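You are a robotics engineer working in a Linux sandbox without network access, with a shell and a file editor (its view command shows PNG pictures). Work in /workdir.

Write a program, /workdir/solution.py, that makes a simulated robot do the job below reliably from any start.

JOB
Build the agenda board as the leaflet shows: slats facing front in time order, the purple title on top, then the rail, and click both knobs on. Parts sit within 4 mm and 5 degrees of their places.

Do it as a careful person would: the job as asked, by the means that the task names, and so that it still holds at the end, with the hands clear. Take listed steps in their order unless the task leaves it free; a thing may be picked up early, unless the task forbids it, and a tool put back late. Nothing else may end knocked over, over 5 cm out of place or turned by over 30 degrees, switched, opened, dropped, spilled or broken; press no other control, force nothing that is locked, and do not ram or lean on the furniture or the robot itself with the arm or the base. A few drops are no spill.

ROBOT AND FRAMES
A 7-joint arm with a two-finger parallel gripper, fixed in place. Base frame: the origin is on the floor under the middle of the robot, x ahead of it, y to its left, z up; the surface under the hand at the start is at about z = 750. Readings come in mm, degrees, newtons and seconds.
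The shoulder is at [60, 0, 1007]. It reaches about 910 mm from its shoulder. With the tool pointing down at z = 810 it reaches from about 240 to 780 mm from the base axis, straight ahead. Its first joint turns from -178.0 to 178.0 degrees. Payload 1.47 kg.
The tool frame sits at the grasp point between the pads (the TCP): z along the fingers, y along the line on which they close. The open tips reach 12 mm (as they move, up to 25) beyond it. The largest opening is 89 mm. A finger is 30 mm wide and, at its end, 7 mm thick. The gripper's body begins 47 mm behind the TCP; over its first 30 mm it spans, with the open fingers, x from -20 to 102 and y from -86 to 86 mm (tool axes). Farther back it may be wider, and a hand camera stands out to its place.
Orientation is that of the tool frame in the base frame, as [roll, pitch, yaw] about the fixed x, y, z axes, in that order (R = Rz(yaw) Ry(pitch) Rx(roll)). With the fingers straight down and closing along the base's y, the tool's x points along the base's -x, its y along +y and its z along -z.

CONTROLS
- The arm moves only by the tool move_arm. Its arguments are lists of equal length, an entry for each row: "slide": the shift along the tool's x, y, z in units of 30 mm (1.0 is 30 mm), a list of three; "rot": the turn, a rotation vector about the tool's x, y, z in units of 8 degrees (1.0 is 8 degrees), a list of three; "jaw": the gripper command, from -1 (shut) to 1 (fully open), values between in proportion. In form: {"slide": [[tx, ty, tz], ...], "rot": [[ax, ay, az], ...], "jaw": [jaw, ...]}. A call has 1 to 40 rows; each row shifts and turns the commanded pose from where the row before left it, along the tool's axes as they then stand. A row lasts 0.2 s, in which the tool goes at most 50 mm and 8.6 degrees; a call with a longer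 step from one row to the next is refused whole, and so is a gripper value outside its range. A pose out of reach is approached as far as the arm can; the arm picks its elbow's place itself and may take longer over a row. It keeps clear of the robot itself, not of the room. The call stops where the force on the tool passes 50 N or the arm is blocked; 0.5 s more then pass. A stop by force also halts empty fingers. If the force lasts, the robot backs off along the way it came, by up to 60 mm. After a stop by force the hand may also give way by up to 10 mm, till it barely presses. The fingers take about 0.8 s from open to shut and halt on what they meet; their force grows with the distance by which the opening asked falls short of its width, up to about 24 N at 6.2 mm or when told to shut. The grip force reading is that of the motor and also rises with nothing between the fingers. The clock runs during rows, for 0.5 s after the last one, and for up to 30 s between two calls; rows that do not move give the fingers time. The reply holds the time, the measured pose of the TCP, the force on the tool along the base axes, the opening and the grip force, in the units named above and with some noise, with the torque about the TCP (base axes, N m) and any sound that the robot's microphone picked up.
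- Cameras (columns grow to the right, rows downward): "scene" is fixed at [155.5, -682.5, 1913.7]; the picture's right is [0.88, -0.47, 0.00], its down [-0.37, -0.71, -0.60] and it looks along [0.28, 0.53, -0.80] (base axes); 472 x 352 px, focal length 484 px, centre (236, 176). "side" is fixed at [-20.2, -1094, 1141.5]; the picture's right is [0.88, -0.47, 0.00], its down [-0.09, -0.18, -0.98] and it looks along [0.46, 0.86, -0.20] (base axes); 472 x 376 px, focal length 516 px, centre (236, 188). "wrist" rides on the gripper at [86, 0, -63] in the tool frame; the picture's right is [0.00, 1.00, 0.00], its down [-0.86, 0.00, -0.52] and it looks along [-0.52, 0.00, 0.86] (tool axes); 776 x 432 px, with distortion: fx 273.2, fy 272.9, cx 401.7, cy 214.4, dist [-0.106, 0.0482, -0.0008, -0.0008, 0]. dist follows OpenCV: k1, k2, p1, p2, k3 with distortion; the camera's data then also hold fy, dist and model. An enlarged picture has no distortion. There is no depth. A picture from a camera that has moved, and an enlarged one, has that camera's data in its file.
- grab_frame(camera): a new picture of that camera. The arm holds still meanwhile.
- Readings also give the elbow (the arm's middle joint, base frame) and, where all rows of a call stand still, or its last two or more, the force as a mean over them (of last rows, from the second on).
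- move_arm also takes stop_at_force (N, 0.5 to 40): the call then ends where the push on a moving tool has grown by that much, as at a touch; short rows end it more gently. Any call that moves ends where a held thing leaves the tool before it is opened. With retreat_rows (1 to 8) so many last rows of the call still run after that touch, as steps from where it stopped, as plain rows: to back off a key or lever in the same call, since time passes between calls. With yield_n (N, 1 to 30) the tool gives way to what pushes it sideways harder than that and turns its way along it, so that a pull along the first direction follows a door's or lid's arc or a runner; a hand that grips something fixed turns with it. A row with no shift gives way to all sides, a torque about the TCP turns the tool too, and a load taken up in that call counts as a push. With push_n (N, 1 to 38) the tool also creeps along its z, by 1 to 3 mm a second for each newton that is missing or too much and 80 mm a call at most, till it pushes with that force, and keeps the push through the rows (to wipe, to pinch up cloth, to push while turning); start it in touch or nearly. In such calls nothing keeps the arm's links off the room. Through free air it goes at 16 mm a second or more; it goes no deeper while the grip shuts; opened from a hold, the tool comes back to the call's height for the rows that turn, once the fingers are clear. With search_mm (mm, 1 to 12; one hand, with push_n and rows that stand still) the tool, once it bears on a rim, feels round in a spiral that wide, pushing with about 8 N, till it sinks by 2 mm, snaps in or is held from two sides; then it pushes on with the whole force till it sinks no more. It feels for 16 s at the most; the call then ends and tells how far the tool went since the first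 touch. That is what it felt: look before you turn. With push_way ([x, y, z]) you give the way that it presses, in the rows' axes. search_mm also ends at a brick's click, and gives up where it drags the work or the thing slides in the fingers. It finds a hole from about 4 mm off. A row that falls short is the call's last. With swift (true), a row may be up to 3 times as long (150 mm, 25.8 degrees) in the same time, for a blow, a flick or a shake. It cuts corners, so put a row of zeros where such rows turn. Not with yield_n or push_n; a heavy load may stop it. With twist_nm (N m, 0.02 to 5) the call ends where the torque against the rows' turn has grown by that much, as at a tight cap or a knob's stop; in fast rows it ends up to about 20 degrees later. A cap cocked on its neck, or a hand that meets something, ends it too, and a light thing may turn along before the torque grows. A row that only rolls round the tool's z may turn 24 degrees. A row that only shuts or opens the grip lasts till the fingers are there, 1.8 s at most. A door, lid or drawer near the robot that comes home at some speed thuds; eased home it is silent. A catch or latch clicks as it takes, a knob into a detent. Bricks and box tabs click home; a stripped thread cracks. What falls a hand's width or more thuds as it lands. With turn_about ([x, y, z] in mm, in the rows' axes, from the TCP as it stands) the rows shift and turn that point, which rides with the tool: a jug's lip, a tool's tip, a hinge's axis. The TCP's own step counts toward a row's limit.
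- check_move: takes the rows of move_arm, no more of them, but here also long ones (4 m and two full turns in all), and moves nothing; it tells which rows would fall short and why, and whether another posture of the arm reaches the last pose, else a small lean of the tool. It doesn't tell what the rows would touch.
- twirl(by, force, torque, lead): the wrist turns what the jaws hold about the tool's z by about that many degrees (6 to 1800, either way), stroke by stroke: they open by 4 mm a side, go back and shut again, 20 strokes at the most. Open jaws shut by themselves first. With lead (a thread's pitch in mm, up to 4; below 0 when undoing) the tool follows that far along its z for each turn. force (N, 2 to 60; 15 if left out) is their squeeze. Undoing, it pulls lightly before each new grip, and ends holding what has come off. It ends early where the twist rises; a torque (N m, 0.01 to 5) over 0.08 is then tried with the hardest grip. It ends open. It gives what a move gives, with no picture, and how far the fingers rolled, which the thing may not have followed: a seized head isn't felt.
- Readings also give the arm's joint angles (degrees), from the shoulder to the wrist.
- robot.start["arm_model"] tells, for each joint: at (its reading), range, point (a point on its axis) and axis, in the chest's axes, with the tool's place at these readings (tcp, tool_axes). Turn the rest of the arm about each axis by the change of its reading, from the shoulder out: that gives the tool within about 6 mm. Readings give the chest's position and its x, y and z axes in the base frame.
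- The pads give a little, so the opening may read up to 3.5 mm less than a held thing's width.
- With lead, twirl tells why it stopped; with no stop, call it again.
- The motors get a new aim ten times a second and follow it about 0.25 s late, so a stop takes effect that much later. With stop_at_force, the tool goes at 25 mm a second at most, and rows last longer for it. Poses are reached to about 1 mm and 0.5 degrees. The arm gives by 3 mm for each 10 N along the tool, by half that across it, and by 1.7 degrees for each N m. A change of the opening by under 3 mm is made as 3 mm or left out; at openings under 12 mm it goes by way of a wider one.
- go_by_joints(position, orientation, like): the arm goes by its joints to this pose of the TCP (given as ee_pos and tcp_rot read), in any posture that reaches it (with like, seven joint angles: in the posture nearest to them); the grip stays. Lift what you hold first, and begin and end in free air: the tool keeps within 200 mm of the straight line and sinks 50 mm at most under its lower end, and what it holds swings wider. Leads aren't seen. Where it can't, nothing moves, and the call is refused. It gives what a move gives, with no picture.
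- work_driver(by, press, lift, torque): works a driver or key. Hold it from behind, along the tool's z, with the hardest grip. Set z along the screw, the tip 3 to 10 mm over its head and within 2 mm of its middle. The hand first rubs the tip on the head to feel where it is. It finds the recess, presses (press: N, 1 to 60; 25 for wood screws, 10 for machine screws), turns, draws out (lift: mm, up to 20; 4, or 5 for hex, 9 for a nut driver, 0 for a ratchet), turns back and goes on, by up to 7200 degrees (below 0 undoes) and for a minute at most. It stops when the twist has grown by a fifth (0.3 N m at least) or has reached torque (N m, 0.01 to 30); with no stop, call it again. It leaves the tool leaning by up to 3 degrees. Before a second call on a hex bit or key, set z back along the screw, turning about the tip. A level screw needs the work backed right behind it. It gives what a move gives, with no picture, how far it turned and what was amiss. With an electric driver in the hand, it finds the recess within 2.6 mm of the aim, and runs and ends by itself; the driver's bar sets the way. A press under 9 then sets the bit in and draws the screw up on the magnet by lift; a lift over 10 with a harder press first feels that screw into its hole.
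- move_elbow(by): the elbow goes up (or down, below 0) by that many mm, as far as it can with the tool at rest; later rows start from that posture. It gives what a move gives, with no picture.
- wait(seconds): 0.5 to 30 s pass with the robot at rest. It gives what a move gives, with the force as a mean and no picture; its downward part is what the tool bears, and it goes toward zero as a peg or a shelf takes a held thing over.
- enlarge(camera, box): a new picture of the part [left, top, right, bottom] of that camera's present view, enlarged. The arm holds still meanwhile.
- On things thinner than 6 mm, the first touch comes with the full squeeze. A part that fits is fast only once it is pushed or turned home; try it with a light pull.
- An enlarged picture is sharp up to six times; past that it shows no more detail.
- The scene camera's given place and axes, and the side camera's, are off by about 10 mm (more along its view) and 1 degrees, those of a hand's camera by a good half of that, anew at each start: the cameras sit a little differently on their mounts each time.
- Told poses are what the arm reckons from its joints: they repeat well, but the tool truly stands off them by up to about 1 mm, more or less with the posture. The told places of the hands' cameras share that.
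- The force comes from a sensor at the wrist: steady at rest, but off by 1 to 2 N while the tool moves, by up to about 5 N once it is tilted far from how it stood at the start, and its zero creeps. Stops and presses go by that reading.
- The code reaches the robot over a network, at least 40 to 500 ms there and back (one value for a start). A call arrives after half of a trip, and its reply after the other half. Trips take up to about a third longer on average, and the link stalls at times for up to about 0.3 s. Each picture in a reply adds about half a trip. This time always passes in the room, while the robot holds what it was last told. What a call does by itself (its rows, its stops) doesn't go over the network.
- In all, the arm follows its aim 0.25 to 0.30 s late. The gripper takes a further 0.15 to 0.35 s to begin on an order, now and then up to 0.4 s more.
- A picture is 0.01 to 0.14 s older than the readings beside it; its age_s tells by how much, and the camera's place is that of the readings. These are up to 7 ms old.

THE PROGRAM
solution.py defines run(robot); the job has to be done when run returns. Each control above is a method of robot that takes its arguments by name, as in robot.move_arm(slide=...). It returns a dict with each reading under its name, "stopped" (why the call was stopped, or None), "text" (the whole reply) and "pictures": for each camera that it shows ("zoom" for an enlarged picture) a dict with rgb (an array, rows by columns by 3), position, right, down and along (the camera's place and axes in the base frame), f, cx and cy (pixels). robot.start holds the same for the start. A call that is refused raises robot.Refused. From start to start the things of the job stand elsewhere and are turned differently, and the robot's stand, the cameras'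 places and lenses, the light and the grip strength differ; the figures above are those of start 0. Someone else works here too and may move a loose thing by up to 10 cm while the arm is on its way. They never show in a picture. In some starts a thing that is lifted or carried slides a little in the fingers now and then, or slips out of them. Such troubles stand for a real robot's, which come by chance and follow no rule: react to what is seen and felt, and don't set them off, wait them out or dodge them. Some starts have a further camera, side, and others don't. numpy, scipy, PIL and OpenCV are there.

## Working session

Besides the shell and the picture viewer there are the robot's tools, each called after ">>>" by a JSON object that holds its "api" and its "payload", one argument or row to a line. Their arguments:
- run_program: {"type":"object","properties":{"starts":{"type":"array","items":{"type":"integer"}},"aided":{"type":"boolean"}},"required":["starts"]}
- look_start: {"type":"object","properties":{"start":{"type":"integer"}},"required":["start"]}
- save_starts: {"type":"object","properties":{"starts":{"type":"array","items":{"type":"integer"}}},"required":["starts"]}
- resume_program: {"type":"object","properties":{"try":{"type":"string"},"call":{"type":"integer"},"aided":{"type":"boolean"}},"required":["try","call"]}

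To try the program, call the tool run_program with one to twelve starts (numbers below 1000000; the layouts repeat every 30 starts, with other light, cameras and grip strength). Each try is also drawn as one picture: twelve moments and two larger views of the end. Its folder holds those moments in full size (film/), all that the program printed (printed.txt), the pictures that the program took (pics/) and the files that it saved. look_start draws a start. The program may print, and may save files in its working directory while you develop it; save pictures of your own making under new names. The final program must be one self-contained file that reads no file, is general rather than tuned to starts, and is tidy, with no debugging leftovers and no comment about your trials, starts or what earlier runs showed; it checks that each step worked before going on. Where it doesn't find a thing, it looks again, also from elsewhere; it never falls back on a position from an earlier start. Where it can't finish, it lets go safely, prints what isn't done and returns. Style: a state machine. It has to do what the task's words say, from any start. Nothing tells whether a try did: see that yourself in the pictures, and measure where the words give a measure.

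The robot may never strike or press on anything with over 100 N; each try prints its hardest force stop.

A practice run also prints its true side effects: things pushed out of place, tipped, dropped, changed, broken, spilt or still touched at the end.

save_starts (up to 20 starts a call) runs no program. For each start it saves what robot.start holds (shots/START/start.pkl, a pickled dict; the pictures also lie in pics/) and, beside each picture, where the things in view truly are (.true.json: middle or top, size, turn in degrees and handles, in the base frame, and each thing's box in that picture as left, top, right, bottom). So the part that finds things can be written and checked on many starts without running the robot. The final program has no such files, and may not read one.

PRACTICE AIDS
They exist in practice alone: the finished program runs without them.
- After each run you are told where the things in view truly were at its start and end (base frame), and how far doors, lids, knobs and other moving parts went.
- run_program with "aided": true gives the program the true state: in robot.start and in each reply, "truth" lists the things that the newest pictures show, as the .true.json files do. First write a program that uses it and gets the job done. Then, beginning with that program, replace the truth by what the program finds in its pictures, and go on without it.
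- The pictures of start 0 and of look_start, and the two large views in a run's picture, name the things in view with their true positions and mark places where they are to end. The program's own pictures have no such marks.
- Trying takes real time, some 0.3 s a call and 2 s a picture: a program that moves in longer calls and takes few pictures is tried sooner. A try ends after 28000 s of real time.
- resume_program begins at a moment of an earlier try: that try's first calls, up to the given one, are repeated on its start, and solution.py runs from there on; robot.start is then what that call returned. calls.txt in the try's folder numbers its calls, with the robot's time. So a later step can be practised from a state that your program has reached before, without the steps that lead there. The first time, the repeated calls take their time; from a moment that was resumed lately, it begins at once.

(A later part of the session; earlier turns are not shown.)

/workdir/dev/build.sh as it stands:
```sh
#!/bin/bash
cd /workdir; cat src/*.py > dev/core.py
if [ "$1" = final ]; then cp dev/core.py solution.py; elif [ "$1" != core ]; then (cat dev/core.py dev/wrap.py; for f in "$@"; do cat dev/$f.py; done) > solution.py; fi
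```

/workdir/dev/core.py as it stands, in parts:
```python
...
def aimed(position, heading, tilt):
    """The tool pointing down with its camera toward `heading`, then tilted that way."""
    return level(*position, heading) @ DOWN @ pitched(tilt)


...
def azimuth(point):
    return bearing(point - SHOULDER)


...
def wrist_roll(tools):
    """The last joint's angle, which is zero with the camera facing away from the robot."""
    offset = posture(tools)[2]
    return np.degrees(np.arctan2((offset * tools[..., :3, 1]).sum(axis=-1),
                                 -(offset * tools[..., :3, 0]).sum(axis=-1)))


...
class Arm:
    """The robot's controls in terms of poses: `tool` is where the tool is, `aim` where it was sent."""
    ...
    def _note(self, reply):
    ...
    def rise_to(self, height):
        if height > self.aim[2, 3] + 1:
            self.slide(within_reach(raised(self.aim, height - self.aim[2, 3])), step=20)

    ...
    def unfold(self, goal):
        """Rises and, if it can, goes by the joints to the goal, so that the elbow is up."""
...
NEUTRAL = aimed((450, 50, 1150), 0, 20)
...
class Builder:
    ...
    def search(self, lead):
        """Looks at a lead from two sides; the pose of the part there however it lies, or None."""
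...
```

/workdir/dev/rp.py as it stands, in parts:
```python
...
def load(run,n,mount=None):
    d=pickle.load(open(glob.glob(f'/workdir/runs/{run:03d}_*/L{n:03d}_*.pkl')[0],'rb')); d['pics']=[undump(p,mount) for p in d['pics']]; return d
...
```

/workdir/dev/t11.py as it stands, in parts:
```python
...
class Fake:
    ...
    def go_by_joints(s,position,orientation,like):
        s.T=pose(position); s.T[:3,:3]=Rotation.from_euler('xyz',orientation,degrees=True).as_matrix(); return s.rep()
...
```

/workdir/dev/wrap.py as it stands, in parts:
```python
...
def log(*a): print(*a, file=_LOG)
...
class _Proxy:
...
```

```bash
cd /workdir/runs/035_start141; sed -n 150,236p log.txt | cut -c1-230
```

```text
  L030_PLINTH sup 1.00 d [-0.24  0.1   0.02] r [ 0.   -0.01 -0.05] at [677.48 113.19 750.  ] r[  0.01  -0.01 164.86] 0.2s
  print 0.285
  print 0.0
  print 0.0
  print 0.029
== FIND blue call 70 real 201
  route [array([ 438.,  350., 1037.])] 0.0s
   #71 141.4 move13  [438.4, 348.4, 1036.0] [179.9, -29.6, 42.8] F[-0.1, -0.1, -0.2] w88.5 j[-5, -18, 45, 130, 23, 35, -17] e[9, 42, 1297]  
   #72 enlarge [398, 62, 544, 228] (436, 776, 3) f684.0
  L031_SLAT sup 0.98 d [ 1.28  0.4  -0.33] r [0.02 0.   0.41] at [589.42 363.13 755.67] r[  0.02   0.   -96.51] 0.4s
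  contrast 0.64
  print 0.2
== PLAN blue call 72 real 204
  grasp [-8.    0.   32.62] r[180. -20. 180.] lean -4 direct True
== PICK blue call 72 real 204
   #73 144.0 move1  [438.5, 348.4, 1036.1] [179.9, -29.6, 42.7] F[-0.2, -0.1, -0.2] w18.5 j[-5, -18, 45, 130, 23, 35, -17] e[9, 42, 1297]  
   #74 145.9 go_b0  [438.5, 349.5, 1036.6] [-180.0, -30.0, 42.5] F[0.1, 0.1, 0.0] w18.5 j[39, -13, 3, 131, 1, 32, -1] e[48, -6, 1304]  
  route [array([592., 371., 822.])] 0.0s
   #75 148.8 move7  [591.1, 371.4, 822.6] [-175.6, -19.8, 81.9] F[-0.3, -0.1, 0.3] w18.5 j[30, 38, 1, 91, 26, 45, -70] e[252, 110, 1206]  
   #76 enlarge [351, 66, 480, 299] (436, 776, 3) f496.1
  L032_SLAT sup 1.00 d [-0.55  0.29  0.12] r [0.1  0.01 0.03] at [589.79 363.64 755.79] r[  0.12   0.01 -96.48] 0.0s
  contrast 1.0
   #77 151.4 move8 4 [592.1, 371.6, 788.2] [-175.6, -19.8, 81.9] F[-0.2, -0.2, -0.3] w18.5 j[29, 42, 2, 91, 26, 41, -71] e[264, 115, 1191]  
   #78 152.7 move1  [592.0, 371.8, 789.0] [-175.6, -19.8, 81.9] F[0.1, -0.1, 0.1] w4.8 j[29, 42, 2, 91, 26, 42, -71] e[263, 115, 1192]  
   #79 155.6 move7 12 [592.5, 371.9, 822.3] [-175.6, -19.8, 81.9] F[0.1, 0.1, -0.2] w4.8 j[29, 38, 2, 91, 25, 45, -69] e[254, 109, 1204]  
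== GAUGE blue call 79 real 212
   #80 enlarge [349, 43, 478, 158] (436, 776, 3) f976.2
  L033_SLAT sup 0.73 d [-0.17  0.47  0.  ] r [-0.   -0.    0.23] at [589.32 363.68 789.13] r[ -4.15  -0.01 -96.79] 0.1s
  L034_SLAT sup 0.73 d [0.   0.53 0.53] r [ 0.01 -0.    0.19] at [589.36 363.85 788.6 ] r[ -4.17  -0.01 -96.75] 0.1s
  L035_SLAT sup 0.71 d [-1.06  0.61  0.  ] r [0.08 0.   0.19] at [589.28 363.38 790.14] r[ -4.21  -0.16 -96.72] 0.1s
== CARRY blue call 80 real 213
  route [array([ 686.,  182., 1016.]), array([ 686.,  112., 1016.])] 0.0s
   #81 159.7 move13  [685.8, 181.7, 1015.7] [179.8, -19.8, -14.7] F[0.1, -0.2, -0.3] w4.8 j[49, 26, -38, 86, 7, 56, 28] e[194, 106, 1251]  
   #82 161.0 move2  [686.6, 111.7, 1015.7] [179.8, -19.8, -14.7] F[0.0, -0.2, -0.5] w4.8 j[45, 22, -39, 92, 6, 53, 22] e[188, 81, 1263]  
== INSERT blue call 82 real 216
   #83 enlarge [350, 33, 479, 158] (436, 776, 3) f894.6
  L036_SLAT sup 0.90 d [-0.23 -0.02 -0.  ] r [ 0.11 -0.   -0.17] at [677.44 113.78 982.47] r[  0.06  -0.07 165.21] 0.1s
  L037_POST sup 0.86 d [-0.48 -0.29  0.47] r [ 0.06 -0.    0.11] at [779.16  85.7  757.95] r[ -0.06  -0.01 165.02] 0.3s
   #84 162.9 move3 4 [688.6, 110.9, 1005.8] [180.0, -11.8, -15.0] F[-0.1, -0.5, -0.3] w4.8 j[38, 28, -36, 82, 13, 64, 18] e[216, 85, 1246]  
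   #85 164.1 move2  [688.2, 110.1, 1005.3] [-179.9, -11.7, -15.0] F[-0.3, -0.2, -0.5] w4.8 j[38, 28, -36, 82, 13, 64, 18] e[216, 85, 1246]  
   #86 166.0 move6 3.5 [688.3, 109.8, 994.9] [-179.9, -11.7, -15.0] F[0.1, -0.2, -0.4] w4.8 j[38, 28, -36, 83, 13, 63, 18] e[217, 86, 1245]  
   #87 167.1 move2 3.5 [690.7, 108.9, 994.9] [-180.0, -11.6, -15.0] F[0.1, -0.2, -0.2] w4.8 j[38, 29, -35, 82, 13, 63, 18] e[219, 86, 1244]  
   #88 170.2 move12 3.5 [685.8, 110.9, 975.4] [179.8, -19.5, -15.0] F[-0.1, -0.6, -0.4] w4.8 j[45, 24, -38, 96, 8, 47, 22] e[193, 86, 1259]  
   #89 177.3 move32 5 [684.6, 110.6, 818.9] [179.7, -19.9, -14.9] F[0.5, -0.5, 0.7] w4.8 j[40, 36, -31, 105, 16, 26, 19] e[237, 114, 1217]  
== RELEASE blue call 89 real 230
   #90 178.6 move1  [684.4, 110.7, 818.6] [179.7, -19.9, -14.9] F[0.1, -0.1, 0.1] w18.8 j[40, 36, -31, 105, 16, 26, 19] e[237, 114, 1217]  
   #91 181.4 move10  [684.2, 110.7, 1015.5] [179.8, -19.9, -14.9] F[0.0, -0.2, 0.2] w18.8 j[46, 22, -40, 93, 7, 52, 22] e[185, 82, 1264]  
== CHECK blue call 91 real 232
   #92 183.3 move1  [684.4, 111.0, 1015.3] [179.7, -19.9, -14.9] F[0.0, -0.2, 0.0] w88.8 j[46, 22, -40, 92, 7, 52, 22] e[186, 82, 1264]  
  route [array([ 635.,  203., 1063.])] 0.0s
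   #93 185.2 move6  [633.8, 202.4, 1063.6] [-180.0, -6.9, 19.6] F[-0.1, 0.0, 0.3] w88.8 j[41, 23, -29, 75, 12, 78, -7] e[196, 84, 1258]  
   #94 enlarge [422, 65, 554, 221] (436, 776, 3) f725.5
   #95 enlarge [381, 16, 583, 242] (436, 776, 3) f497.2
  L038_PLINTH sup 1.00 d [-0.09  0.37 -0.18] r [-0.02 -0.01 -0.  ] at [677.27 112.98 749.79] r[ -0.02  -0.01 164.91] 0.1s
  L039_SLAT sup 0.99 d [-0.    0.72  0.06] r [ 0.02 -0.    0.02] at [677.1  112.66 786.03] r[  0.02  -0.   164.93] 0.0s
  contrast 0.66
== FIND teal call 95 real 235
  route [array([ 539.,  346., 1036.])] 0.0s
   #96 187.9 move6  [538.2, 345.7, 1037.3] [-180.0, -31.7, 35.8] F[0.3, -0.2, 0.5] w88.8 j[56, 1, -20, 117, 1, 30, 0] e[105, 34, 1299]  
   #97 enlarge [383, 70, 546, 225] (436, 776, 3) f733.3
  L040_SLAT sup 0.72 d [ 3.88 -0.28 -0.16] r [ 0.09 -0.    0.37] at [690.07 351.31 755.84] r[  0.09  -0.   -96.55] 1.0s
  contrast 0.64
  print 0.154
== PLAN teal call 97 real 238
  grasp [-8.    0.   33.62] r[180. -20. 180.] lean 8 direct True
== PICK teal call 97 real 239
   #98 190.6 move1  [538.2, 345.7, 1036.9] [-179.9, -31.6, 35.7] F[-0.1, -0.1, 0.3] w19.6 j[56, 1, -20, 117, 1, 30, 0] e[105, 35, 1299]  
  route [array([688., 360., 823.])] 0.0s
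   #99 193.8 move8  [687.6, 360.9, 824.1] [171.4, -19.8, 86.6] F[0.0, 0.0, 0.2] w19.6 j[32, 48, -7, 76, 26, 41, -75] e[277, 129, 1164]  
   #100 enlarge [340, 69, 469, 299] (436, 776, 3) f503.6
  L041_SLAT sup 0.88 d [-0.67  0.74 -0.1 ] r [ 0.06 -0.01 -0.08] at [690.89 351.89 755.73] r[  0.15  -0.01 -96.62] 0.3s
  contrast 0.56
   #101 197.3 move8 4 [688.1, 360.3, 789.8] [171.4, -19.8, 86.6] F[0.1, -0.2, 0.0] w19.6 j[31, 51, -6, 76, 27, 37, -76] e[286, 132, 1150]  
   #102 198.8 move1  [687.7, 359.3, 789.8] [171.4, -19.8, 86.6] F[-0.4, -0.3, 0.2] w4.8 j[31, 51, -6, 77, 27, 37, -76] e[286, 131, 1150]  
   #103 200.9 move7 12 [688.6, 359.1, 823.5] [171.4, -19.8, 86.6] F[0.1, -0.3, -0.1] w4.8 j[33, 48, -8, 76, 28, 41, -76] e[277, 131, 1164]  
== GAUGE teal call 103 real 247
   #104 enlarge [348, 41, 478, 155] (436, 776, 3) f982.0
  L042_SLAT sup 0.78 d [ 0.54  0.5  -0.  ] r [-0.05  0.    0.15] at [693.01 352.09 789.51] r[  8.13  -0.04 -96.45] 0.0s
  L043_SLAT sup 0.71 d [ 0.    0.35 -1.57] r [-0.15 -0.    0.18] at [692.64 351.59 791.05] r[  8.22  -0.03 -96.48] 0.0s
  L044_SLAT sup 0.71 d [0.61 0.57 0.  ] r [-0.13  0.    0.15] at [692.7  351.67 790.78] r[  8.24   0.   -96.48] 0.1s
== CARRY teal call 104 real 248
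  route [array([ 684.,  182., 1017.]), array([ 684.,  112., 1017.])] 0.0s
   #105 203.2 move14  [686.9, 302.7, 884.7] [174.2, -20.1, 54.1] F[-0.2, -0.1, 0.1] w0.0 j[41, 37, -20, 88, 26, 39, -44] e[235, 128, 1211]  stopped in row 5: the held thing left the tool; the commanded pose is 
!! TROUBLE CARRY the arm was stopped on its way
== RECOVER teal call 105 real 249
   #106 204.7 move1  [687.0, 302.6, 884.8] [174.2, -20.1, 54.1] F[-0.2, -0.3, 0.1] w19.9 j[41, 37, -20, 88, 26, 39, -44] e[235, 127, 1211]  
   #107 205.8 move2  [686.9, 302.2, 913.0] [174.2, -20.1, 54.1] F[0.1, -0.2, -0.3] w19.9 j[41, 35, -21, 86, 24, 42, -43] e[229, 123, 1219]  
```

```bash
cd /workdir/runs/035_start141; sed -n 236,582p log.txt | grep -E "^==|^   #.*(move|go_b)|\?\?|route" | cut -c1-200
```

```text
   #107 205.8 move2  [686.9, 302.2, 913.0] [174.2, -20.1, 54.1] F[0.1, -0.2, -0.3] w19.9 j[41, 35, -21, 86, 24, 42, -43] e[229, 123, 1219]  
== SURVEY teal call 107 real 251
   #108 207.5 move1  [687.0, 302.1, 912.7] [174.2, -20.1, 54.1] F[0.0, -0.1, -0.1] w88.8 j[41, 35, -21, 86, 24, 42, -43] e[229, 123, 1219]  
  route [array([ 521., -305., 1164.])] 0.0s
   #109 211.8 move17  [520.5, -306.1, 1160.9] [-179.6, -28.1, -33.5] F[-0.3, 0.1, -0.2] w88.8 j[24, -11, -52, 102, -12, 56, 8] e[56, -47, 1301]  
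   #110 213.1 move3  [520.4, -306.2, 1161.0] [-179.6, -28.2, -33.6] F[-0.1, -0.4, 0.1] w88.8 j[24, -11, -52, 102, -12, 56, 8] e[56, -47, 1301]  
   #111 214.0 move1  [522.1, -305.0, 1163.0] [179.8, -28.2, -33.3] F[-0.2, -0.3, 0.2] w88.8 j[24, -10, -52, 102, -12, 57, 8] e[57, -47, 1301]  
  route [array([ 357.,   26., 1162.])] 0.0s
   #113 217.0 move10  [357.7, 26.2, 1162.3] [-180.0, -30.1, 4.9] F[0.1, -0.1, 0.0] w88.8 j[27, -59, -10, 138, -17, 71, 16] e[-134, -111, 1203]  
   ?? text out of reach, approached as far as the arm can: row 1
   #114 218.2 move0  [358.1, 26.0, 1162.2] [-179.9, -29.9, 4.8] F[-0.1, -0.4, 0.0] w88.8 j[18, -58, -6, 138, -10, 70, 10] e[-147, -74, 1208]  
  route [array([ 523.,  370., 1164.])] 0.0s
   #116 222.0 move10  [525.1, 369.0, 1163.8] [-179.8, -27.4, 38.3] F[0.0, -0.2, 0.2] w88.8 j[33, 2, 6, 92, 0, 58, 0] e[112, 40, 1297]  
== FIND teal call 117 real 279
  route [array([ 706.,  199., 1061.])] 0.0s
   #118 239.5 move7  [705.4, 199.2, 1060.6] [-180.0, -7.4, 17.3] F[-0.4, -0.2, 0.0] w88.8 j[18, 41, -3, 44, 2, 87, -1] e[282, 71, 1193]  
  route [array([ 546.,  339., 1043.])] 0.0s
   #120 242.5 move6  [547.3, 338.1, 1042.1] [-179.8, -23.1, 34.8] F[0.1, -0.5, 0.1] w88.8 j[30, 5, 5, 106, 0, 45, 0] e[127, 44, 1294]  
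  route [array([ 540.,  349., 1038.])] 0.0s
   #122 254.7 move1  [541.1, 347.9, 1037.8] [-180.0, -28.8, 35.8] F[0.0, -0.2, 0.3] w88.8 j[31, 3, 5, 113, 0, 35, 0] e[114, 38, 1297]  
  route [array([ 669.,  245., 1067.])] 0.0s
   #124 256.9 move5  [670.6, 244.3, 1065.4] [-179.8, -3.4, 21.8] F[0.2, -0.3, -0.2] w88.8 j[22, 43, -1, 40, 1, 94, 0] e[280, 88, 1187]  
== PLAN teal call 125 real 330
== DRAG teal call 126 real 338
   #128 278.4 move1  [670.4, 244.7, 1065.5] [-179.8, -3.5, 21.9] F[0.0, -0.4, 0.1] w0.0 j[22, 42, -1, 40, 1, 94, 0] e[280, 88, 1188]  
  route [array([694., 349., 830.])] 0.0s
   #129 280.8 move7  [692.7, 348.6, 827.8] [-179.7, -4.6, 70.5] F[-0.6, -0.5, -0.6] w0.0 j[24, 62, 9, 46, -5, 69, -41] e[315, 123, 1099]  
   #130 282.1 move3  [693.5, 348.3, 829.3] [-179.9, -4.8, 70.4] F[-0.4, -0.4, -0.3] w0.0 j[24, 62, 9, 46, -5, 69, -41] e[315, 122, 1101]  
   #131 285.5 move17 3 [694.3, 349.0, 795.7] [-179.9, -4.8, 70.4] F[-0.4, -0.4, 0.8] w0.0 j[24, 64, 9, 48, -5, 65, -41] e[318, 124, 1089]  stopped in row 14: the force on the tool changed by as much a
   #132 289.6 move17  [681.8, 313.2, 793.4] [-180.0, -5.0, 70.4] F[-0.1, 0.7, 4.0] w0.0 j[20, 55, 9, 65, -5, 57, -43] e[309, 101, 1134]  
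   #133 290.9 move2  [680.9, 311.8, 826.6] [-179.9, -4.8, 70.4] F[-0.4, -0.2, -0.1] w0.0 j[20, 52, 9, 64, -4, 61, -43] e[304, 98, 1147]  
== SURVEY teal call 133 real 354
   #134 292.8 move1  [680.9, 311.8, 826.6] [-179.9, -4.8, 70.4] F[-0.3, -0.5, -0.1] w88.5 j[20, 52, 9, 64, -4, 61, -43] e[304, 98, 1147]  
  route [array([ 578.,  -92., 1162.])] 0.0s
   #135 296.3 move14  [577.8, -94.6, 1159.1] [179.8, -29.5, -10.0] F[0.2, -0.4, -0.2] w88.5 j[-5, -12, -4, 110, -2, 53, 1] e[48, -3, 1304]  
   #136 297.6 move3  [578.2, -94.6, 1159.5] [179.9, -29.7, -10.1] F[-0.1, -0.6, 0.2] w88.5 j[-5, -12, -4, 110, -1, 53, 1] e[48, -3, 1304]  
   #137 298.6 move1  [578.1, -91.8, 1162.5] [179.7, -30.1, -10.0] F[-0.1, -0.3, 0.3] w88.5 j[-5, -13, -4, 110, -2, 53, 1] e[46, -2, 1304]  
  route [array([ 345., -267., 1165.])] 0.0s
   #139 301.2 move8  [344.3, -266.9, 1163.9] [-179.7, -27.0, -43.4] F[-0.3, -0.5, 0.1] w88.5 j[-23, -38, -13, 127, -13, 64, 11] e[-74, 44, 1269]  
  route [array([ 579.,  204., 1163.])] 0.0s
   #141 305.8 move14  [578.6, 202.3, 1163.0] [179.9, -29.6, 21.5] F[0.3, -0.2, 0.1] w88.5 j[8, -7, 13, 103, 2, 54, -2] e[76, 14, 1304]  
  route [array([ 302.,  376., 1167.])] 0.0s
   #143 309.4 move9  [302.4, 376.3, 1166.0] [179.9, -24.9, 57.2] F[-0.2, 0.0, 0.2] w88.5 j[26, -27, 24, 116, 15, 64, -11] e[-29, -20, 1290]  
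== FIND teal call 144 real 398
  route [array([ 680.,  220., 1067.])] 0.0s
   #145 329.5 move11  [679.7, 220.1, 1068.4] [179.9, -4.1, 19.7] F[-0.1, -0.3, 0.1] w88.5 j[15, 42, 11, 42, -8, 93, 3] e[284, 70, 1191]  
  route [array([ 526.,  314., 1038.])] 0.0s
   #147 332.4 move5  [527.2, 313.8, 1038.0] [179.9, -29.1, 33.9] F[-0.2, -0.1, 0.4] w88.5 j[14, -3, 19, 120, 2, 34, -1] e[87, 25, 1302]  
== PLAN teal call 148 real 426
== PICK teal call 149 real 434
   #150 349.7 move1  [526.9, 314.0, 1037.6] [179.9, -29.1, 33.9] F[0.0, 0.0, 0.4] w35.6 j[14, -3, 19, 120, 2, 34, -1] e[87, 25, 1302]  
  route [array([657., 222., 835.])] 0.0s
   #151 352.9 move8  [658.4, 222.2, 834.9] [-166.3, -10.6, 66.9] F[-0.3, -0.1, 0.2] w35.6 j[5, 45, 14, 75, 7, 65, -56] e[302, 35, 1177]  
   #153 355.6 move8 4 [658.0, 222.9, 800.8] [-166.3, -10.6, 66.9] F[-0.4, -0.2, 0.4] w35.6 j[6, 48, 14, 76, 7, 61, -56] e[309, 37, 1166]  
   #154 357.5 move6 3 [657.9, 222.8, 792.6] [-166.3, -10.5, 66.9] F[-0.3, -0.2, 0.8] w35.6 j[6, 49, 14, 77, 7, 60, -57] e[311, 37, 1162]  
   #155 359.8 move1  [657.9, 222.9, 792.9] [-166.3, -10.6, 66.9] F[-0.2, 0.2, 1.2] w24.9 j[6, 49, 14, 77, 7, 60, -57] e[311, 37, 1163]  
   #156 361.9 move7 12 [657.9, 223.0, 826.1] [-166.3, -10.5, 66.9] F[0.0, -0.4, -0.4] w24.9 j[5, 46, 14, 76, 7, 64, -56] e[303, 36, 1174]  
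== GAUGE teal call 156 real 444
== SET_DOWN teal call 157 real 445
  route [array([ 608.,  173., 1047.]), array([ 596.,  135., 1030.])] 0.2s
   #158 364.6 move6  [607.8, 173.8, 1045.8] [-166.6, -10.8, 67.0] F[-0.3, 0.1, 0.0] w24.9 j[-1, 25, 16, 73, 10, 88, -55] e[229, 12, 1252]  
   #159 368.0 move13  [596.1, 134.2, 1029.5] [-180.0, -15.2, -15.3] F[0.0, -0.3, 0.2] w24.4 j[8, 4, 10, 105, -10, 58, 37] e[133, 19, 1295]  
== GAUGE teal call 159 real 449
   #161 369.8 move4 4 [596.7, 136.9, 1013.5] [179.9, -15.1, -15.2] F[-0.3, -0.3, -0.1] w24.4 j[8, 5, 10, 107, -11, 56, 38] e[136, 19, 1294]  
   #162 372.4 move9 5 [596.4, 136.3, 980.4] [179.9, -15.4, -15.1] F[0.0, -0.3, 0.8] w24.4 j[8, 6, 10, 111, -12, 50, 39] e[142, 20, 1292]  stopped in row 9: the force on the tool changed by as much as 
   #163 374.0 move1  [596.3, 136.3, 980.2] [-180.0, -14.9, -15.2] F[-0.2, -0.1, 0.4] w36.1 j[8, 7, 10, 111, -12, 50, 39] e[143, 20, 1292]  
   #164 375.0 move1  [596.3, 136.3, 997.4] [-180.0, -14.9, -15.2] F[0.2, -0.3, -0.1] w36.1 j[8, 6, 10, 109, -11, 53, 38] e[139, 19, 1293]  
== FIND teal call 164 real 455
   #165 376.8 move1  [596.3, 136.3, 997.3] [-180.0, -14.9, -15.2] F[0.1, -0.3, 0.0] w88.8 j[8, 6, 10, 109, -11, 53, 38] e[139, 20, 1293]  
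  route [array([ 599.,   -2., 1039.])] 0.0s
   #166 378.3 move4  [599.1, -1.9, 1037.8] [-179.9, -28.0, -0.4] F[-0.1, -0.1, -0.1] w88.8 j[0, -7, 0, 124, 0, 35, 0] e[75, 0, 1304]  
  route [array([ 627.,  200., 1072.])] 0.0s
   #169 381.1 move6  [626.7, 200.2, 1071.7] [-179.9, -0.2, 19.6] F[0.1, -0.2, -0.2] w88.8 j[13, 28, 10, 63, -4, 90, 2] e[235, 50, 1243]  
== PLAN teal call 171 real 482
== PICK teal call 172 real 493
   #173 399.4 move1  [626.7, 200.2, 1071.7] [-179.9, -0.3, 19.5] F[0.1, -0.3, 0.1] w17.6 j[13, 28, 10, 63, -4, 89, 2] e[234, 50, 1243]  
  route [array([663., 173., 963.])] 0.0s
   #174 402.4 move11  [663.5, 173.3, 962.9] [94.0, -4.5, 24.8] F[-0.2, -0.4, 0.1] w17.6 j[46, 49, -11, 78, -72, 94, 41] e[243, 177, 1161]  
   #176 405.6 move10 4 [680.3, 132.0, 959.5] [94.1, -4.4, 27.0] F[-0.7, -0.2, 0.0] w17.6 j[43, 45, -12, 85, -76, 88, 43] e[244, 159, 1178]  
   #177 407.2 move1  [680.2, 132.0, 960.6] [94.1, -4.3, 27.1] F[-0.8, -0.4, 2.6] w5.3 j[43, 45, -12, 85, -76, 88, 43] e[244, 159, 1179]  
   #178 409.3 move7 12 [679.9, 132.0, 992.9] [94.2, -4.3, 27.1] F[-0.4, -0.3, -0.2] w4.8 j[44, 42, -12, 85, -76, 88, 40] e[236, 153, 1192]  
== GAUGE teal call 178 real 501
== SET_DOWN teal call 179 real 503
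  route [array([ 630.,  182., 1044.]), array([379., 360., 831.])] 0.5s
   #180 411.7 move3  [629.7, 181.3, 1042.8] [94.2, -4.2, 27.1] F[-0.1, -0.6, -0.2] w4.8 j[50, 36, -11, 86, -74, 96, 37] e[204, 157, 1215]  
   #181 416.6 move20  [380.1, 360.4, 830.5] [180.0, -40.1, 90.0] F[0.0, 0.1, 0.1] w4.8 j[-14, 36, 48, 117, -150, -22, 87] e[265, -13, 1223]  
   ?? text out of reach, approached as far as the arm can: row 1
   #182 418.4 move0  [379.7, 360.1, 830.6] [179.9, -40.1, 90.0] F[0.1, -0.1, 0.1] w4.8 j[22, 26, 1, 126, -104, -37, 47] e[221, 67, 1248]  
== GAUGE teal call 182 real 512
   #184 420.3 move3 4 [379.0, 359.8, 815.7] [179.9, -40.1, 90.0] F[0.1, 0.0, 0.1] w4.8 j[21, 28, 2, 126, -101, -36, 42] e[230, 67, 1242]  
   #185 422.9 move9 5 [379.3, 360.0, 783.7] [179.6, -40.5, 90.3] F[-0.3, 0.0, -0.1] w4.8 j[19, 32, 4, 128, -92, -35, 30] e[249, 68, 1227]  stopped in row 9: the force on the tool changed by as much as
   #186 424.4 move1  [379.1, 359.7, 783.3] [179.9, -40.0, 90.1] F[-0.1, -0.1, 0.6] w17.9 j[19, 32, 4, 128, -94, -34, 32] e[249, 69, 1226]  
   #187 425.5 move2  [379.6, 358.8, 813.6] [179.8, -40.1, 90.1] F[-0.1, -0.4, 0.4] w17.9 j[20, 28, 3, 126, -101, -36, 42] e[231, 66, 1241]  
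== FIND teal call 187 real 518
   #188 427.2 move1  [379.5, 359.1, 813.4] [179.9, -40.0, 90.1] F[-0.1, -0.5, 0.3] w88.5 j[20, 28, 3, 126, -101, -36, 42] e[231, 67, 1241]  
  route [array([ 437.,  308., 1066.])] 0.0s
   #189 430.2 move11  [435.6, 308.5, 1065.8] [179.7, -4.2, 39.4] F[0.0, -0.3, -0.2] w88.5 j[61, 39, -50, 55, -150, -92, 163] e[196, 166, 1213]  
   ?? text out of reach, approached as far as the arm can: row 1
   #190 431.4 move0  [436.0, 308.0, 1065.5] [179.7, -4.2, 39.4] F[-0.3, -0.4, 0.1] w88.5 j[56, 36, -36, 54, -159, -90, 168] e[202, 155, 1218]  
  route [array([ 237.,  318., 1040.])] 0.1s
   #192 434.3 move6  [235.8, 316.2, 1039.0] [179.7, -27.0, 60.9] F[-0.2, -0.4, 0.2] w88.5 j[163, 36, -132, 125, -135, -61, 133] e[-64, 79, 1266]  
   ?? text out of reach, approached as far as the arm can: row 1
   #193 435.4 move0  [236.0, 316.9, 1039.1] [179.9, -27.0, 60.9] F[0.1, 0.0, 0.1] w88.5 j[175, 28, -137, 124, -145, -56, 143] e[-42, 45, 1283]  
== PLAN teal call 194 real 543
```

```bash
cd /workdir/dev; cat > t60.py <<'EOF'
# how often is the posture unusual (j3 large / j5 large / j6 small), by state
import glob,re,collections,sys
for f in sorted(glob.glob('/workdir/runs/03[0-9]_*/log.txt')):
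    st='';c=collections.Counter()
    for l in open(f):
        if l.startswith('=='): st=l.split()[1]
        m=re.search(r' j\[(.*?)\]',l)
        if m:
            j=[int(x) for x in m[1].split(',')]
            if abs(j[2])>60: c[st[:4]+':j3']+=1
            if abs(j[4])>90: c[st[:4]+':j5']+=1
            if j[5]<0: c[st[:4]+':j6']+=1
    if c: print(f.split('/')[-2],dict(c))
EOF
python3 t60.py | cut -c1-260
```

```text
030_start114 {'STUD:j3': 2, 'PICK:j3': 5, 'CARR:j3': 2, 'INSE:j3': 7, 'RELE:j3': 2, 'CHEC:j3': 3, 'FIND:j3': 2}
030_start119 {'STUD:j3': 5, 'CARR:j3': 1, 'INSE:j3': 2, 'RELE:j3': 2, 'CHEC:j3': 1}
030_start122 {'PICK:j3': 5, 'CARR:j3': 3, 'INSE:j3': 4, 'RELE:j3': 2, 'CHEC:j3': 2, 'FIND:j3': 1}
030_start130 {'SURV:j3': 1, 'PICK:j3': 20, 'CARR:j3': 8, 'INSE:j3': 25, 'RELE:j3': 8, 'CHEC:j3': 11, 'FIND:j3': 7}
030_start131 {'CARR:j3': 5, 'INSE:j3': 16, 'RELE:j3': 6, 'CHEC:j3': 4, 'FIND:j3': 3, 'PICK:j3': 6}
030_start132 {'CARR:j3': 5, 'INSE:j3': 11, 'RELE:j3': 3, 'CHEC:j3': 4}
030_start133 {'CARR:j3': 4, 'PICK:j3': 5, 'INSE:j3': 5, 'RELE:j3': 2, 'CHEC:j3': 3, 'FIND:j3': 2}
030_start134 {'STUD:j3': 2}
030_start136 {'PICK:j3': 12, 'CARR:j3': 6, 'INSE:j3': 12, 'RELE:j3': 4, 'CHEC:j3': 6, 'FIND:j3': 4}
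030_start137 {'CARR:j3': 3, 'INSE:j3': 5, 'RELE:j3': 2, 'CHEC:j3': 3, 'FIND:j3': 2}
030_start138 {'PICK:j3': 10, 'CARR:j3': 8, 'INSE:j3': 15, 'RELE:j3': 6, 'CHEC:j3': 7, 'FIND:j3': 6}
031_start14 {'STUD:j3': 2, 'FIND:j3': 2, 'PICK:j3': 1, 'PICK:j5': 5, 'CARR:j5': 1}
031_start18 {'PICK:j3': 10, 'GAUG:j3': 10, 'RECO:j3': 4, 'SURV:j3': 13, 'FIND:j3': 4}
031_start2 {'SURV:j3': 2, 'PICK:j3': 5, 'CARR:j3': 3, 'INSE:j3': 3, 'RELE:j3': 2, 'CHEC:j3': 2, 'FIND:j3': 4, 'PICK:j6': 5, 'RECO:j6': 4, 'FIND:j6': 1, 'DRAG:j6': 2, 'DRAG:j3': 1, 'SET_:j3': 3, 'GAUG:j3': 4, 'GAUG:j5': 7, 'GAUG:j6': 2, 'RECO:j5': 1, 'SURV:j6':
031_start5 {'STUD:j3': 7, 'PICK:j5': 6, 'CARR:j5': 2, 'DRAG:j3': 6, 'FIND:j3': 3}
031_start9 {'PICK:j3': 14, 'CARR:j3': 6, 'INSE:j3': 11, 'RELE:j3': 4, 'CHEC:j3': 6, 'FIND:j3': 4, 'RECO:j3': 1}
032_start10 {'PICK:j3': 20, 'GAUG:j3': 15, 'RECO:j3': 8, 'SURV:j3': 14, 'FIND:j3': 5, 'SET_:j3': 1}
032_start14 {'STUD:j3': 2, 'PICK:j3': 5, 'CARR:j3': 3, 'INSE:j3': 6, 'RELE:j3': 2, 'CHEC:j3': 3, 'FIND:j3': 2, 'PICK:j5': 5, 'CARR:j5': 1}
032_start17 {'PICK:j3': 5, 'CARR:j3': 3, 'INSE:j3': 7, 'RELE:j3': 2, 'CHEC:j3': 3, 'FIND:j3': 2}
032_start2 {'SURV:j3': 1, 'PICK:j3': 5, 'CARR:j3': 3, 'INSE:j3': 2, 'RELE:j3': 2, 'CHEC:j3': 2, 'FIND:j3': 2, 'PICK:j6': 4, 'RECO:j6': 1, 'SET_:j3': 2}
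032_start20 {'CARR:j3': 2, 'INSE:j3': 6, 'RELE:j3': 1, 'CHEC:j3': 1, 'FIND:j3': 1, 'PICK:j3': 9, 'SURV:j3': 2, 'GAUG:j3': 5, 'RECO:j3': 2}
032_start27 {'PICK:j3': 5, 'RECO:j3': 2, 'SURV:j3': 8, 'FIND:j3': 4, 'DRAG:j3': 6, 'GAUG:j5': 5}
032_start4 {'GAUG:j6': 3, 'FIND:j3': 1, 'PICK:j3': 1}
033_start10 {'PICK:j3': 21, 'GAUG:j3': 19, 'RECO:j3': 6, 'SURV:j3': 14, 'FIND:j3': 11, 'SET_:j3': 5}
033_start14 {'STUD:j3': 2}
033_start17 {'SET_:j3': 1, 'GAUG:j3': 2}
033_start2 {'SURV:j3': 1, 'PICK:j3': 9, 'CARR:j3': 3, 'INSE:j3': 3, 'RELE:j3': 2, 'CHEC:j3': 2, 'FIND:j3': 2, 'SET_:j3': 3, 'GAUG:j3': 4, 'GAUG:j5': 2, 'PICK:j5': 5, 'CARR:j5': 1}
033_start20 {'CARR:j3': 2, 'INSE:j3': 5, 'RELE:j3': 1, 'CHEC:j3': 1, 'FIND:j3': 1, 'PICK:j3': 3, 'GAUG:j3': 1}
033_start27 {'PICK:j3': 5, 'GAUG:j3': 5, 'RECO:j3': 2, 'SURV:j3': 6, 'FIND:j3': 2}
033_start4 {'GAUG:j6': 5, 'RECO:j6': 1, 'PICK:j5': 5, 'CARR:j5': 1}
034_start12 {'SURV:j3': 1, 'SET_:j3': 4, 'GAUG:j3': 1}
034_start14 {'STUD:j3': 2, 'SET_:j3': 2, 'GAUG:j3': 2}
034_start23 {'PICK:j5': 7, 'CARR:j5': 2, 'CARR:j3': 4, 'INSE:j3': 13, 'RELE:j3': 4, 'CHEC:j3': 4, 'FIND:j3': 2, 'PICK:j6': 3}
034_start27 {'PICK:j3': 5, 'GAUG:j3': 14, 'RECO:j3': 2, 'SURV:j3': 7, 'FIND:j3': 6, 'SET_:j3': 4}
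034_start5 {'STUD:j3': 7, 'PICK:j5': 6, 'CARR:j5': 2, 'CARR:j3': 5, 'INSE:j3': 15, 'RELE:j3': 5, 'CHEC:j3': 5}
034_start9 {'PICK:j3': 13, 'SET_:j3': 8, 'GAUG:j3': 8, 'FIND:j3': 3}
035_start134 {'STUD:j3': 2}
035_start139 {'PICK:j3': 5, 'CARR:j3': 2, 'INSE:j3': 5, 'RELE:j3': 2, 'CHEC:j3': 3, 'FIND:j3': 2}
035_start140 {'CARR:j3': 3, 'RELE:j3': 2, 'CHEC:j3': 3, 'FIND:j3': 1, 'PICK:j3': 6, 'INSE:j3': 5}
035_start141 {'SET_:j5': 20, 'SET_:j6': 20, 'GAUG:j5': 16, 'GAUG:j6': 16, 'FIND:j5': 15, 'FIND:j6': 15, 'FIND:j3': 6, 'PICK:j3': 3, 'PICK:j5': 18, 'PICK:j6': 18, 'CARR:j5': 31, 'CARR:j6': 33, 'CARR:j3': 28, 'SET_:j3': 9, 'FINI:j5': 1, 'FINI:j6': 1}
035_start142 {'FIND:j3': 1, 'PICK:j3': 1}
035_start143 {'CARR:j3': 1, 'INSE:j3': 4, 'RELE:j3': 1, 'CHEC:j3': 2}
035_start144 {'SURV:j3': 1, 'STUD:j3': 2, 'PICK:j3': 6, 'CARR:j3': 3, 'INSE:j3': 5, 'RELE:j3': 2, 'CHEC:j3': 3, 'FIND:j3': 2}
035_start145 {'STUD:j3': 5, 'INSE:j3': 10, 'RELE:j3': 5, 'CHEC:j3': 6, 'CARR:j3': 6, 'FIND:j3': 4, 'PICK:j3': 5}
035_start146 {'CHEC:j3': 1}
035_start147 {'PICK:j3': 15, 'CARR:j3': 6, 'INSE:j3': 17, 'RELE:j3': 6, 'CHEC:j3': 9, 'FIND:j3': 5}
035_start148 {'STUD:j3': 1, 'CARR:j3': 9, 'INSE:j3': 26, 'RELE:j3': 8, 'CHEC:j3': 9, 'PICK:j3': 5, 'FIND:j3': 4}
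035_start149 {'SURV:j3': 1, 'STUD:j3': 5, 'CARR:j3': 1, 'INSE:j3': 5, 'RELE:j3': 2, 'CHEC:j3': 1}
```

```bash
cd /workdir; sed -n '185,189p;202,204p;209,210p' runs/035_start141/calls.txt | cut -c1-200; cat > dev/exp5.py <<'EOF'


def run(robot):
    arm = Arm(_Proxy(robot))
    arm.opening = 0 if arm.width < 6 else arm.width
    print('start', arm.joints.round(), arm.tool[:3, 3])
    arm.unfold(NEUTRAL)
    print('end', arm.joints.round(), arm.tool[:3, 3], arm.width)
    print(open('log.txt').read())
EOF
dev/build.sh exp5
```

```text
185 422.9 s move_arm
186 424.4 s move_arm
187 425.5 s move_arm
188 427.2 s move_arm
189 430.2 s move_arm
202 463.2 s move_arm
203 463.4 s enlarge
204 465.0 s move_arm
209 473.0 s move_arm
210 473.2 s enlarge
```

>>> {"api": "resume_program", "payload": {
  "try": "035_start141",
  "call": 202
}}

```text
start 141: the program crashed; ended at 463 s after 0 calls; force stops 0; side effects: ag slat teal is still touched; picture: runs/036_start141/film.png
truly, at the start (base frame, mm): agenda plinth middle [677.0, 113.0, 768.0], turned 165.0 degrees; grooved post middle [709.0, -90.0, 864.0], turned -111.0 degrees; grooved post middle [688.0, -146.0, 864.0], turned 69.0 degrees; blue slat middle [589.0, 363.0, 768.0], turned -96.0 degrees; teal slat middle [690.0, 352.0, 768.0], turned -96.0 degrees; green slat middle [521.0, 371.0, 768.0], turned -96.0 degrees; yellow slat middle [623.0, 359.0, 768.0], turned -96.0 degrees; orange slat middle [488.0, 374.0, 768.0], turned -96.0 degrees; red slat middle [657.0, 356.0, 768.0], turned -96.0 degrees; purple slat middle [555.0, 367.0, 768.0], turned -96.0 degrees; top rail middle [533.0, -108.0, 768.0], turned -120.0 degrees; black knob middle [797.0, -216.0, 763.0], turned -35.0 degrees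; black knob middle [724.0, -296.0, 763.0], turned 26.0 degrees; slat rack middle [589.0, 363.0, 757.0], turned -96.0 degrees; rail rest middle [533.0, -108.0, 757.0], turned -120.0 degrees
truly, at the end (base frame, mm): agenda plinth middle [677.0, 113.0, 768.0], turned 165.0 degrees; grooved post middle [780.0, 86.0, 866.0], turned 166.0 degrees; grooved post middle [575.0, 140.0, 866.0], turned -15.0 degrees; blue slat middle [676.0, 113.0, 798.0], turned 165.0 degrees; teal slat middle [380.0, 362.0, 797.0], turned -90.0 degrees; green slat middle [522.0, 371.0, 768.0], turned -96.0 degrees; yellow slat middle [623.0, 359.0, 768.0], turned -96.0 degrees; orange slat middle [488.0, 374.0, 768.0], turned -96.0 degrees; red slat middle [657.0, 355.0, 768.0], turned -96.0 degrees; purple slat middle [555.0, 367.0, 768.0], turned -96.0 degrees; top rail middle [533.0, -108.0, 768.0], turned -120.0 degrees; black knob middle [797.0, -216.0, 763.0], turned -35.0 degrees; black knob middle [724.0, -296.0, 763.0], turned 26.0 degrees; slat rack middle [589.0, 363.0, 757.0], turned -96.0 degrees
Traceback (most recent call last):
  File "solution.py", line 2223, in run
    arm = Arm(_Proxy(robot))
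  File "solution.py", line 878, in __init__
    self.wide_angle = Picture(robot.start["pictures"]["wrist"], self.mount)
                              ~~~~~~~~~~~~~~~~~~~~~~~^^^^^^^^^
KeyError: 'wrist'
```

```bash
cd /workdir; cat > dev/exp5.py <<'EOF'


def run(robot):
    proxy = _Proxy(robot)
    proxy.start = dict(robot.start); proxy.start['pictures'] = robot.grab_frame(camera='wrist')['pictures']
    arm = Arm(proxy)
    arm.opening = 0 if arm.width < 6 else arm.width
    print('start', arm.joints.round(), arm.tool[:3, 3])
    arm.unfold(NEUTRAL)
    print('end', arm.joints.round(), arm.tool[:3, 3], arm.width)
    print(open('log.txt').read())
EOF
dev/build.sh exp5
```

```text
(no output)
```

>>> {"api": "resume_program", "payload": {
  "try": "035_start141",
  "call": 202
}}

```text
start 141: the program ran to its end; ended at 468 s after 3 calls; force stops 0; side effects: ag slat teal is still touched; picture: runs/037_start141/film.png
truly, at the start (base frame, mm): agenda plinth middle [677.0, 113.0, 768.0], turned 165.0 degrees; grooved post middle [709.0, -90.0, 864.0], turned -111.0 degrees; grooved post middle [688.0, -146.0, 864.0], turned 69.0 degrees; blue slat middle [589.0, 363.0, 768.0], turned -96.0 degrees; teal slat middle [690.0, 352.0, 768.0], turned -96.0 degrees; green slat middle [521.0, 371.0, 768.0], turned -96.0 degrees; yellow slat middle [623.0, 359.0, 768.0], turned -96.0 degrees; orange slat middle [488.0, 374.0, 768.0], turned -96.0 degrees; red slat middle [657.0, 356.0, 768.0], turned -96.0 degrees; purple slat middle [555.0, 367.0, 768.0], turned -96.0 degrees; top rail middle [533.0, -108.0, 768.0], turned -120.0 degrees; black knob middle [797.0, -216.0, 763.0], turned -35.0 degrees; black knob middle [724.0, -296.0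, 763.0], turned 26.0 degrees; slat rack middle [589.0, 363.0, 757.0], turned -96.0 degrees; rail rest middle [533.0, -108.0, 757.0], turned -120.0 degrees
truly, at the end (base frame, mm): agenda plinth middle [677.0, 113.0, 768.0], turned 165.0 degrees; grooved post middle [780.0, 86.0, 866.0], turned 166.0 degrees; grooved post middle [575.0, 140.0, 866.0], turned -15.0 degrees; blue slat middle [676.0, 113.0, 798.0], turned 165.0 degrees; teal slat middle [381.0, 362.0, 1132.0], turned -90.0 degrees; green slat middle [522.0, 371.0, 768.0], turned -96.0 degrees; yellow slat middle [623.0, 359.0, 768.0], turned -96.0 degrees; orange slat middle [488.0, 374.0, 768.0], turned -96.0 degrees; red slat middle [657.0, 355.0, 768.0], turned -96.0 degrees; purple slat middle [555.0, 367.0, 768.0], turned -96.0 degrees; top rail middle [533.0, -108.0, 768.0], turned -120.0 degrees; black knob middle [797.0, -216.0, 763.0], turned -35.0 degrees; black knob middle [724.0, -296.0, 763.0], turned 26.0 degrees; slat rack middle [589.0, 363.0, 757.0], turned -96.0 degrees
start [  64.   35.  -35.  106. -126.  -46.   86.] [380.6 369.9 815.6]
end [  52.   32.  -24.   44. -150.  -95.  128.] [ 380.8  369.8 1151.1] 4.8
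   #1 467.8 move17  [380.8, 369.8, 1151.1] [-179.6, -20.1, 89.7] F[-0.1, -0.5, -0.3] w4.8 j[52, 32, -24, 44, -150, -95, 128] e[199, 140, 1230]
```

```bash
cd /workdir; cat > dev/exp5.py <<'EOF'


def run(robot):
    proxy = _Proxy(robot)
    proxy.start = dict(robot.start); proxy.start['pictures'] = robot.grab_frame(camera='wrist')['pictures']
    arm = Arm(proxy)
    arm.opening = 0 if arm.width < 6 else arm.width
    arm.rise_to(1150)
    print([j['range'] for j in robot.start['arm_model']['joints']] if 'arm_model' in robot.start else list(robot.start))
    for goal in (NEUTRAL, arm.aim, aimed((450, 50, 1150), 0, 45), aimed((450, 50, 1000), 0, 45), aimed((450, 250, 1100), 90, 45)):
      for like in ([azimuth(goal[:3, 3]), -20, 0, 110, 0, 60, wrist_roll(goal)], None):
        o = Rotation.from_matrix(goal[:3, :3]).as_euler("xyz", degrees=True)
        try:
            k = dict(like=[float(x) for x in like]) if like else {}
            r = robot.go_by_joints(position=goal[:3, 3].tolist(), orientation=o.tolist(), **k)
            print('ok', goal[:3, 3], like, r['joint angles'], r['text'][:200]); arm._note(r)
            if r['joint angles'][5] > 0: return
        except robot.Refused as e:
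            print('refused', goal[:3, 3], like, str(e)[:400])
EOF
dev/build.sh exp5
```

```text
(no output)
```

>>> {"api": "resume_program", "payload": {
  "try": "035_start141",
  "call": 202
}}

```text
start 141: the program crashed; ended at 468 s after 2 calls; force stops 0; side effects: ag slat teal is still touched; picture: runs/038_start141/film.png
truly, at the start (base frame, mm): agenda plinth middle [677.0, 113.0, 768.0], turned 165.0 degrees; grooved post middle [709.0, -90.0, 864.0], turned -111.0 degrees; grooved post middle [688.0, -146.0, 864.0], turned 69.0 degrees; blue slat middle [589.0, 363.0, 768.0], turned -96.0 degrees; teal slat middle [690.0, 352.0, 768.0], turned -96.0 degrees; green slat middle [521.0, 371.0, 768.0], turned -96.0 degrees; yellow slat middle [623.0, 359.0, 768.0], turned -96.0 degrees; orange slat middle [488.0, 374.0, 768.0], turned -96.0 degrees; red slat middle [657.0, 356.0, 768.0], turned -96.0 degrees; purple slat middle [555.0, 367.0, 768.0], turned -96.0 degrees; top rail middle [533.0, -108.0, 768.0], turned -120.0 degrees; black knob middle [797.0, -216.0, 763.0], turned -35.0 degrees; black knob middle [724.0, -296.0, 763.0], turned 26.0 degrees; slat rack middle [589.0, 363.0, 757.0], turned -96.0 degrees; rail rest middle [533.0, -108.0, 757.0], turned -120.0 degrees
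truly, at the end (base frame, mm): agenda plinth middle [677.0, 113.0, 768.0], turned 165.0 degrees; grooved post middle [780.0, 86.0, 866.0], turned 166.0 degrees; grooved post middle [575.0, 140.0, 866.0], turned -15.0 degrees; blue slat middle [676.0, 113.0, 798.0], turned 165.0 degrees; teal slat middle [381.0, 362.0, 1131.0], turned -90.0 degrees; green slat middle [522.0, 371.0, 768.0], turned -96.0 degrees; yellow slat middle [623.0, 359.0, 768.0], turned -96.0 degrees; orange slat middle [488.0, 374.0, 768.0], turned -96.0 degrees; red slat middle [657.0, 355.0, 768.0], turned -96.0 degrees; purple slat middle [555.0, 367.0, 768.0], turned -96.0 degrees; top rail middle [533.0, -108.0, 768.0], turned -120.0 degrees; black knob middle [797.0, -216.0, 763.0], turned -35.0 degrees; black knob middle [724.0, -296.0, 763.0], turned 26.0 degrees; slat rack middle [589.0, 363.0, 757.0], turned -96.0 degrees
Traceback (most recent call last):
  File "solution.py", line 2228, in run
    print([j['range'] for j in robot.start['arm_model']['joints']] if 'arm_model' in robot.start else list(robot.start))
                               ~~~~~~~~~~~~~~~~~~~~~~~~^^^^^^^^^^
KeyError: 'joints'
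```

```bash
cd /workdir; python3 - <<'EOF'
import pickle,glob
s=pickle.load(open(sorted(glob.glob('shots/*/start.pkl'))[0],'rb'))
print(s['arm_model'])
EOF
sed -i '/arm_model/d' dev/exp5.py; dev/build.sh exp5
```

```text
{'at': [42.22, -12.38, -2.99, 110.38, -0.66, 81.98, -140.62], 'range': [[-175.0, 175.0], [-116.0, 118.0], [-175.0, 175.0], [-3.0, 181.0], [-175.0, 175.0], [-95.0, 178.0], [-175.0, 175.0]], 'point': [[60.0, 0.0, 0.0], [60.0, 0.0, 0.0], [13.5, -42.2, 286.2], [53.2, -9.8, 297.4], [324.2, 211.6, 326.4], [324.2, 211.6, 326.4], [383.0, 259.8, 229.4]], 'axis': [[0.0, 0.0, 1.0], [-0.6719, 0.7406, 0.0], [-0.1588, -0.1441, 0.9767], [-0.6334, 0.7738, 0.0112], [0.7653, 0.6284, -0.1395], [-0.6346, 0.7728, -0.0002], [0.0002, -0.0002, -1.0]], 'slides': [False, False, False, False, False, False, False], 'tcp': [383.0, 259.8, 79.6], 'tool_axes': [[-1.0, -0.0002, -0.0002], [-0.0002, 1.0, -0.0002], [0.0002, -0.0002, -1.0]]}
```

>>> {"api": "resume_program", "payload": {
  "try": "035_start141",
  "call": 202
}}

```text
start 141: the program ran to its end; ended at 479 s after 11 calls; force stops 0; side effects: none; picture: runs/039_start141/film.png
truly, at the start (base frame, mm): agenda plinth middle [677.0, 113.0, 768.0], turned 165.0 degrees; grooved post middle [709.0, -90.0, 864.0], turned -111.0 degrees; grooved post middle [688.0, -146.0, 864.0], turned 69.0 degrees; blue slat middle [589.0, 363.0, 768.0], turned -96.0 degrees; teal slat middle [690.0, 352.0, 768.0], turned -96.0 degrees; green slat middle [521.0, 371.0, 768.0], turned -96.0 degrees; yellow slat middle [623.0, 359.0, 768.0], turned -96.0 degrees; orange slat middle [488.0, 374.0, 768.0], turned -96.0 degrees; red slat middle [657.0, 356.0, 768.0], turned -96.0 degrees; purple slat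 middle [555.0, 367.0, 768.0], turned -96.0 degrees; top rail middle [533.0, -108.0, 768.0], turned -120.0 degrees; black knob middle [797.0, -216.0, 763.0], turned -35.0 degrees; black knob middle [724.0, -296.0, 763.0], turned 26.0 degrees; slat rack middle [589.0, 363.0, 757.0], turned -96.0 degrees; rail rest middle [533.0, -108.0, 757.0], turned -120.0 degrees
truly, at the end (base frame, mm): agenda plinth middle [677.0, 113.0, 768.0], turned 165.0 degrees; grooved post middle [780.0, 86.0, 866.0], turned 166.0 degrees; grooved post middle [575.0, 140.0, 866.0], turned -15.0 degrees; blue slat middle [676.0, 113.0, 798.0], turned 165.0 degrees; teal slat middle [471.0, 203.0, 761.0], turned -106.0 degrees; green slat middle [522.0, 371.0, 768.0], turned -96.0 degrees; yellow slat middle [623.0, 359.0, 768.0], turned -96.0 degrees; orange slat middle [488.0, 374.0, 768.0], turned -97.0 degrees; red slat middle [657.0, 355.0, 768.0], turned -96.0 degrees; purple slat middle [555.0, 367.0, 768.0], turned -96.0 degrees; top rail middle [533.0, -108.0, 768.0], turned -120.0 degrees; black knob middle [797.0, -216.0, 763.0], turned -35.0 degrees; black knob middle [724.0, -296.0, 763.0], turned 26.0 degrees; slat rack middle [589.0, 363.0, 757.0], turned -96.0 degrees
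refused [ 450.   50. 1150.] [np.float64(7.305759533310827), -20, 0, 110, 0, 60, np.float64(9.601248663416843)] it found no way there; nothing moved
refused [ 450.   50. 1150.] None it found no way there; nothing moved
refused [ 380.6  369.9 1150. ] [np.float64(49.083847718310615), -20, 0, 110, 0, 60, np.float64(-50.196018018836504)] it found no way there; nothing moved
ok [ 380.6  369.9 1150. ] None [52.4, 32.1, -25.8, 44.1, -149.3, -94.6, 127.3] time: 469.2
ee_pos: [380.3, 370.3, 1149.8]
tcp_rot: [-179.5, -20.0, 89.7]
contact_force: [-0.2, -0.7, 0.3]
moment: [0.08, -0.04, -0.02]
width: 4.8
grip_force: 27.2
joint angles: [52.4, 32.1, -25.8, 44
refused [ 450.   50. 1150.] [np.float64(7.305759533310827), -20, 0, 110, 0, 60, np.float64(15.398522386495905)] it found no way there; nothing moved
ok [ 450.   50. 1150.] None [15.9, 13.7, 0.6, 51.9, -161.0, -90.8, 143.3] time: 471.4
ee_pos: [443.5, 195.2, 1247.7]
tcp_rot: [179.9, -30.1, 57.4]
contact_force: [-1.6, -3.3, 3.7]
moment: [0.16, -0.06, 0.01]
width: 0.0
grip_force: 22.3
joint angles: [15.9, 13.7, 0.6, 51.9, 
refused [ 450.   50. 1000.] [np.float64(7.305759533310827), -20, 0, 110, 0, 60, np.float64(24.04072020852655)] it found no way there; nothing moved
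ok [ 450.   50. 1000.] None [-48.4, -36.8, 34.5, 145.1, -120.5, -32.4, 125.8] time: 474.3
ee_pos: [449.4, 49.4, 999.9]
tcp_rot: [179.8, -45.0, 0.1]
contact_force: [0.3, -0.2, 0.4]
moment: [0.03, 0.04, 0.02]
width: 0.0
grip_force: 22.6
joint angles: [-48.4, -36.8, 34.5, 145.1, -
ok [ 450.  250. 1100.] [np.float64(32.66091272167381), -20, 0, 110, 0, 60, np.float64(-92.53753280782037)] [51.1, -18.9, -31.5, 123.7, 37.2, 60.8, -85.5] time: 479.3
ee_pos: [449.9, 250.1, 1100.2]
tcp_rot: [179.8, -44.9, 90.0]
contact_force: [0.0, -0.2, 0.8]
moment: [-0.06, -0.03, -0.02]
width: 0.0
grip_force: 22.6
joint angles: [51.1, -18.9, -31.5, 12
```

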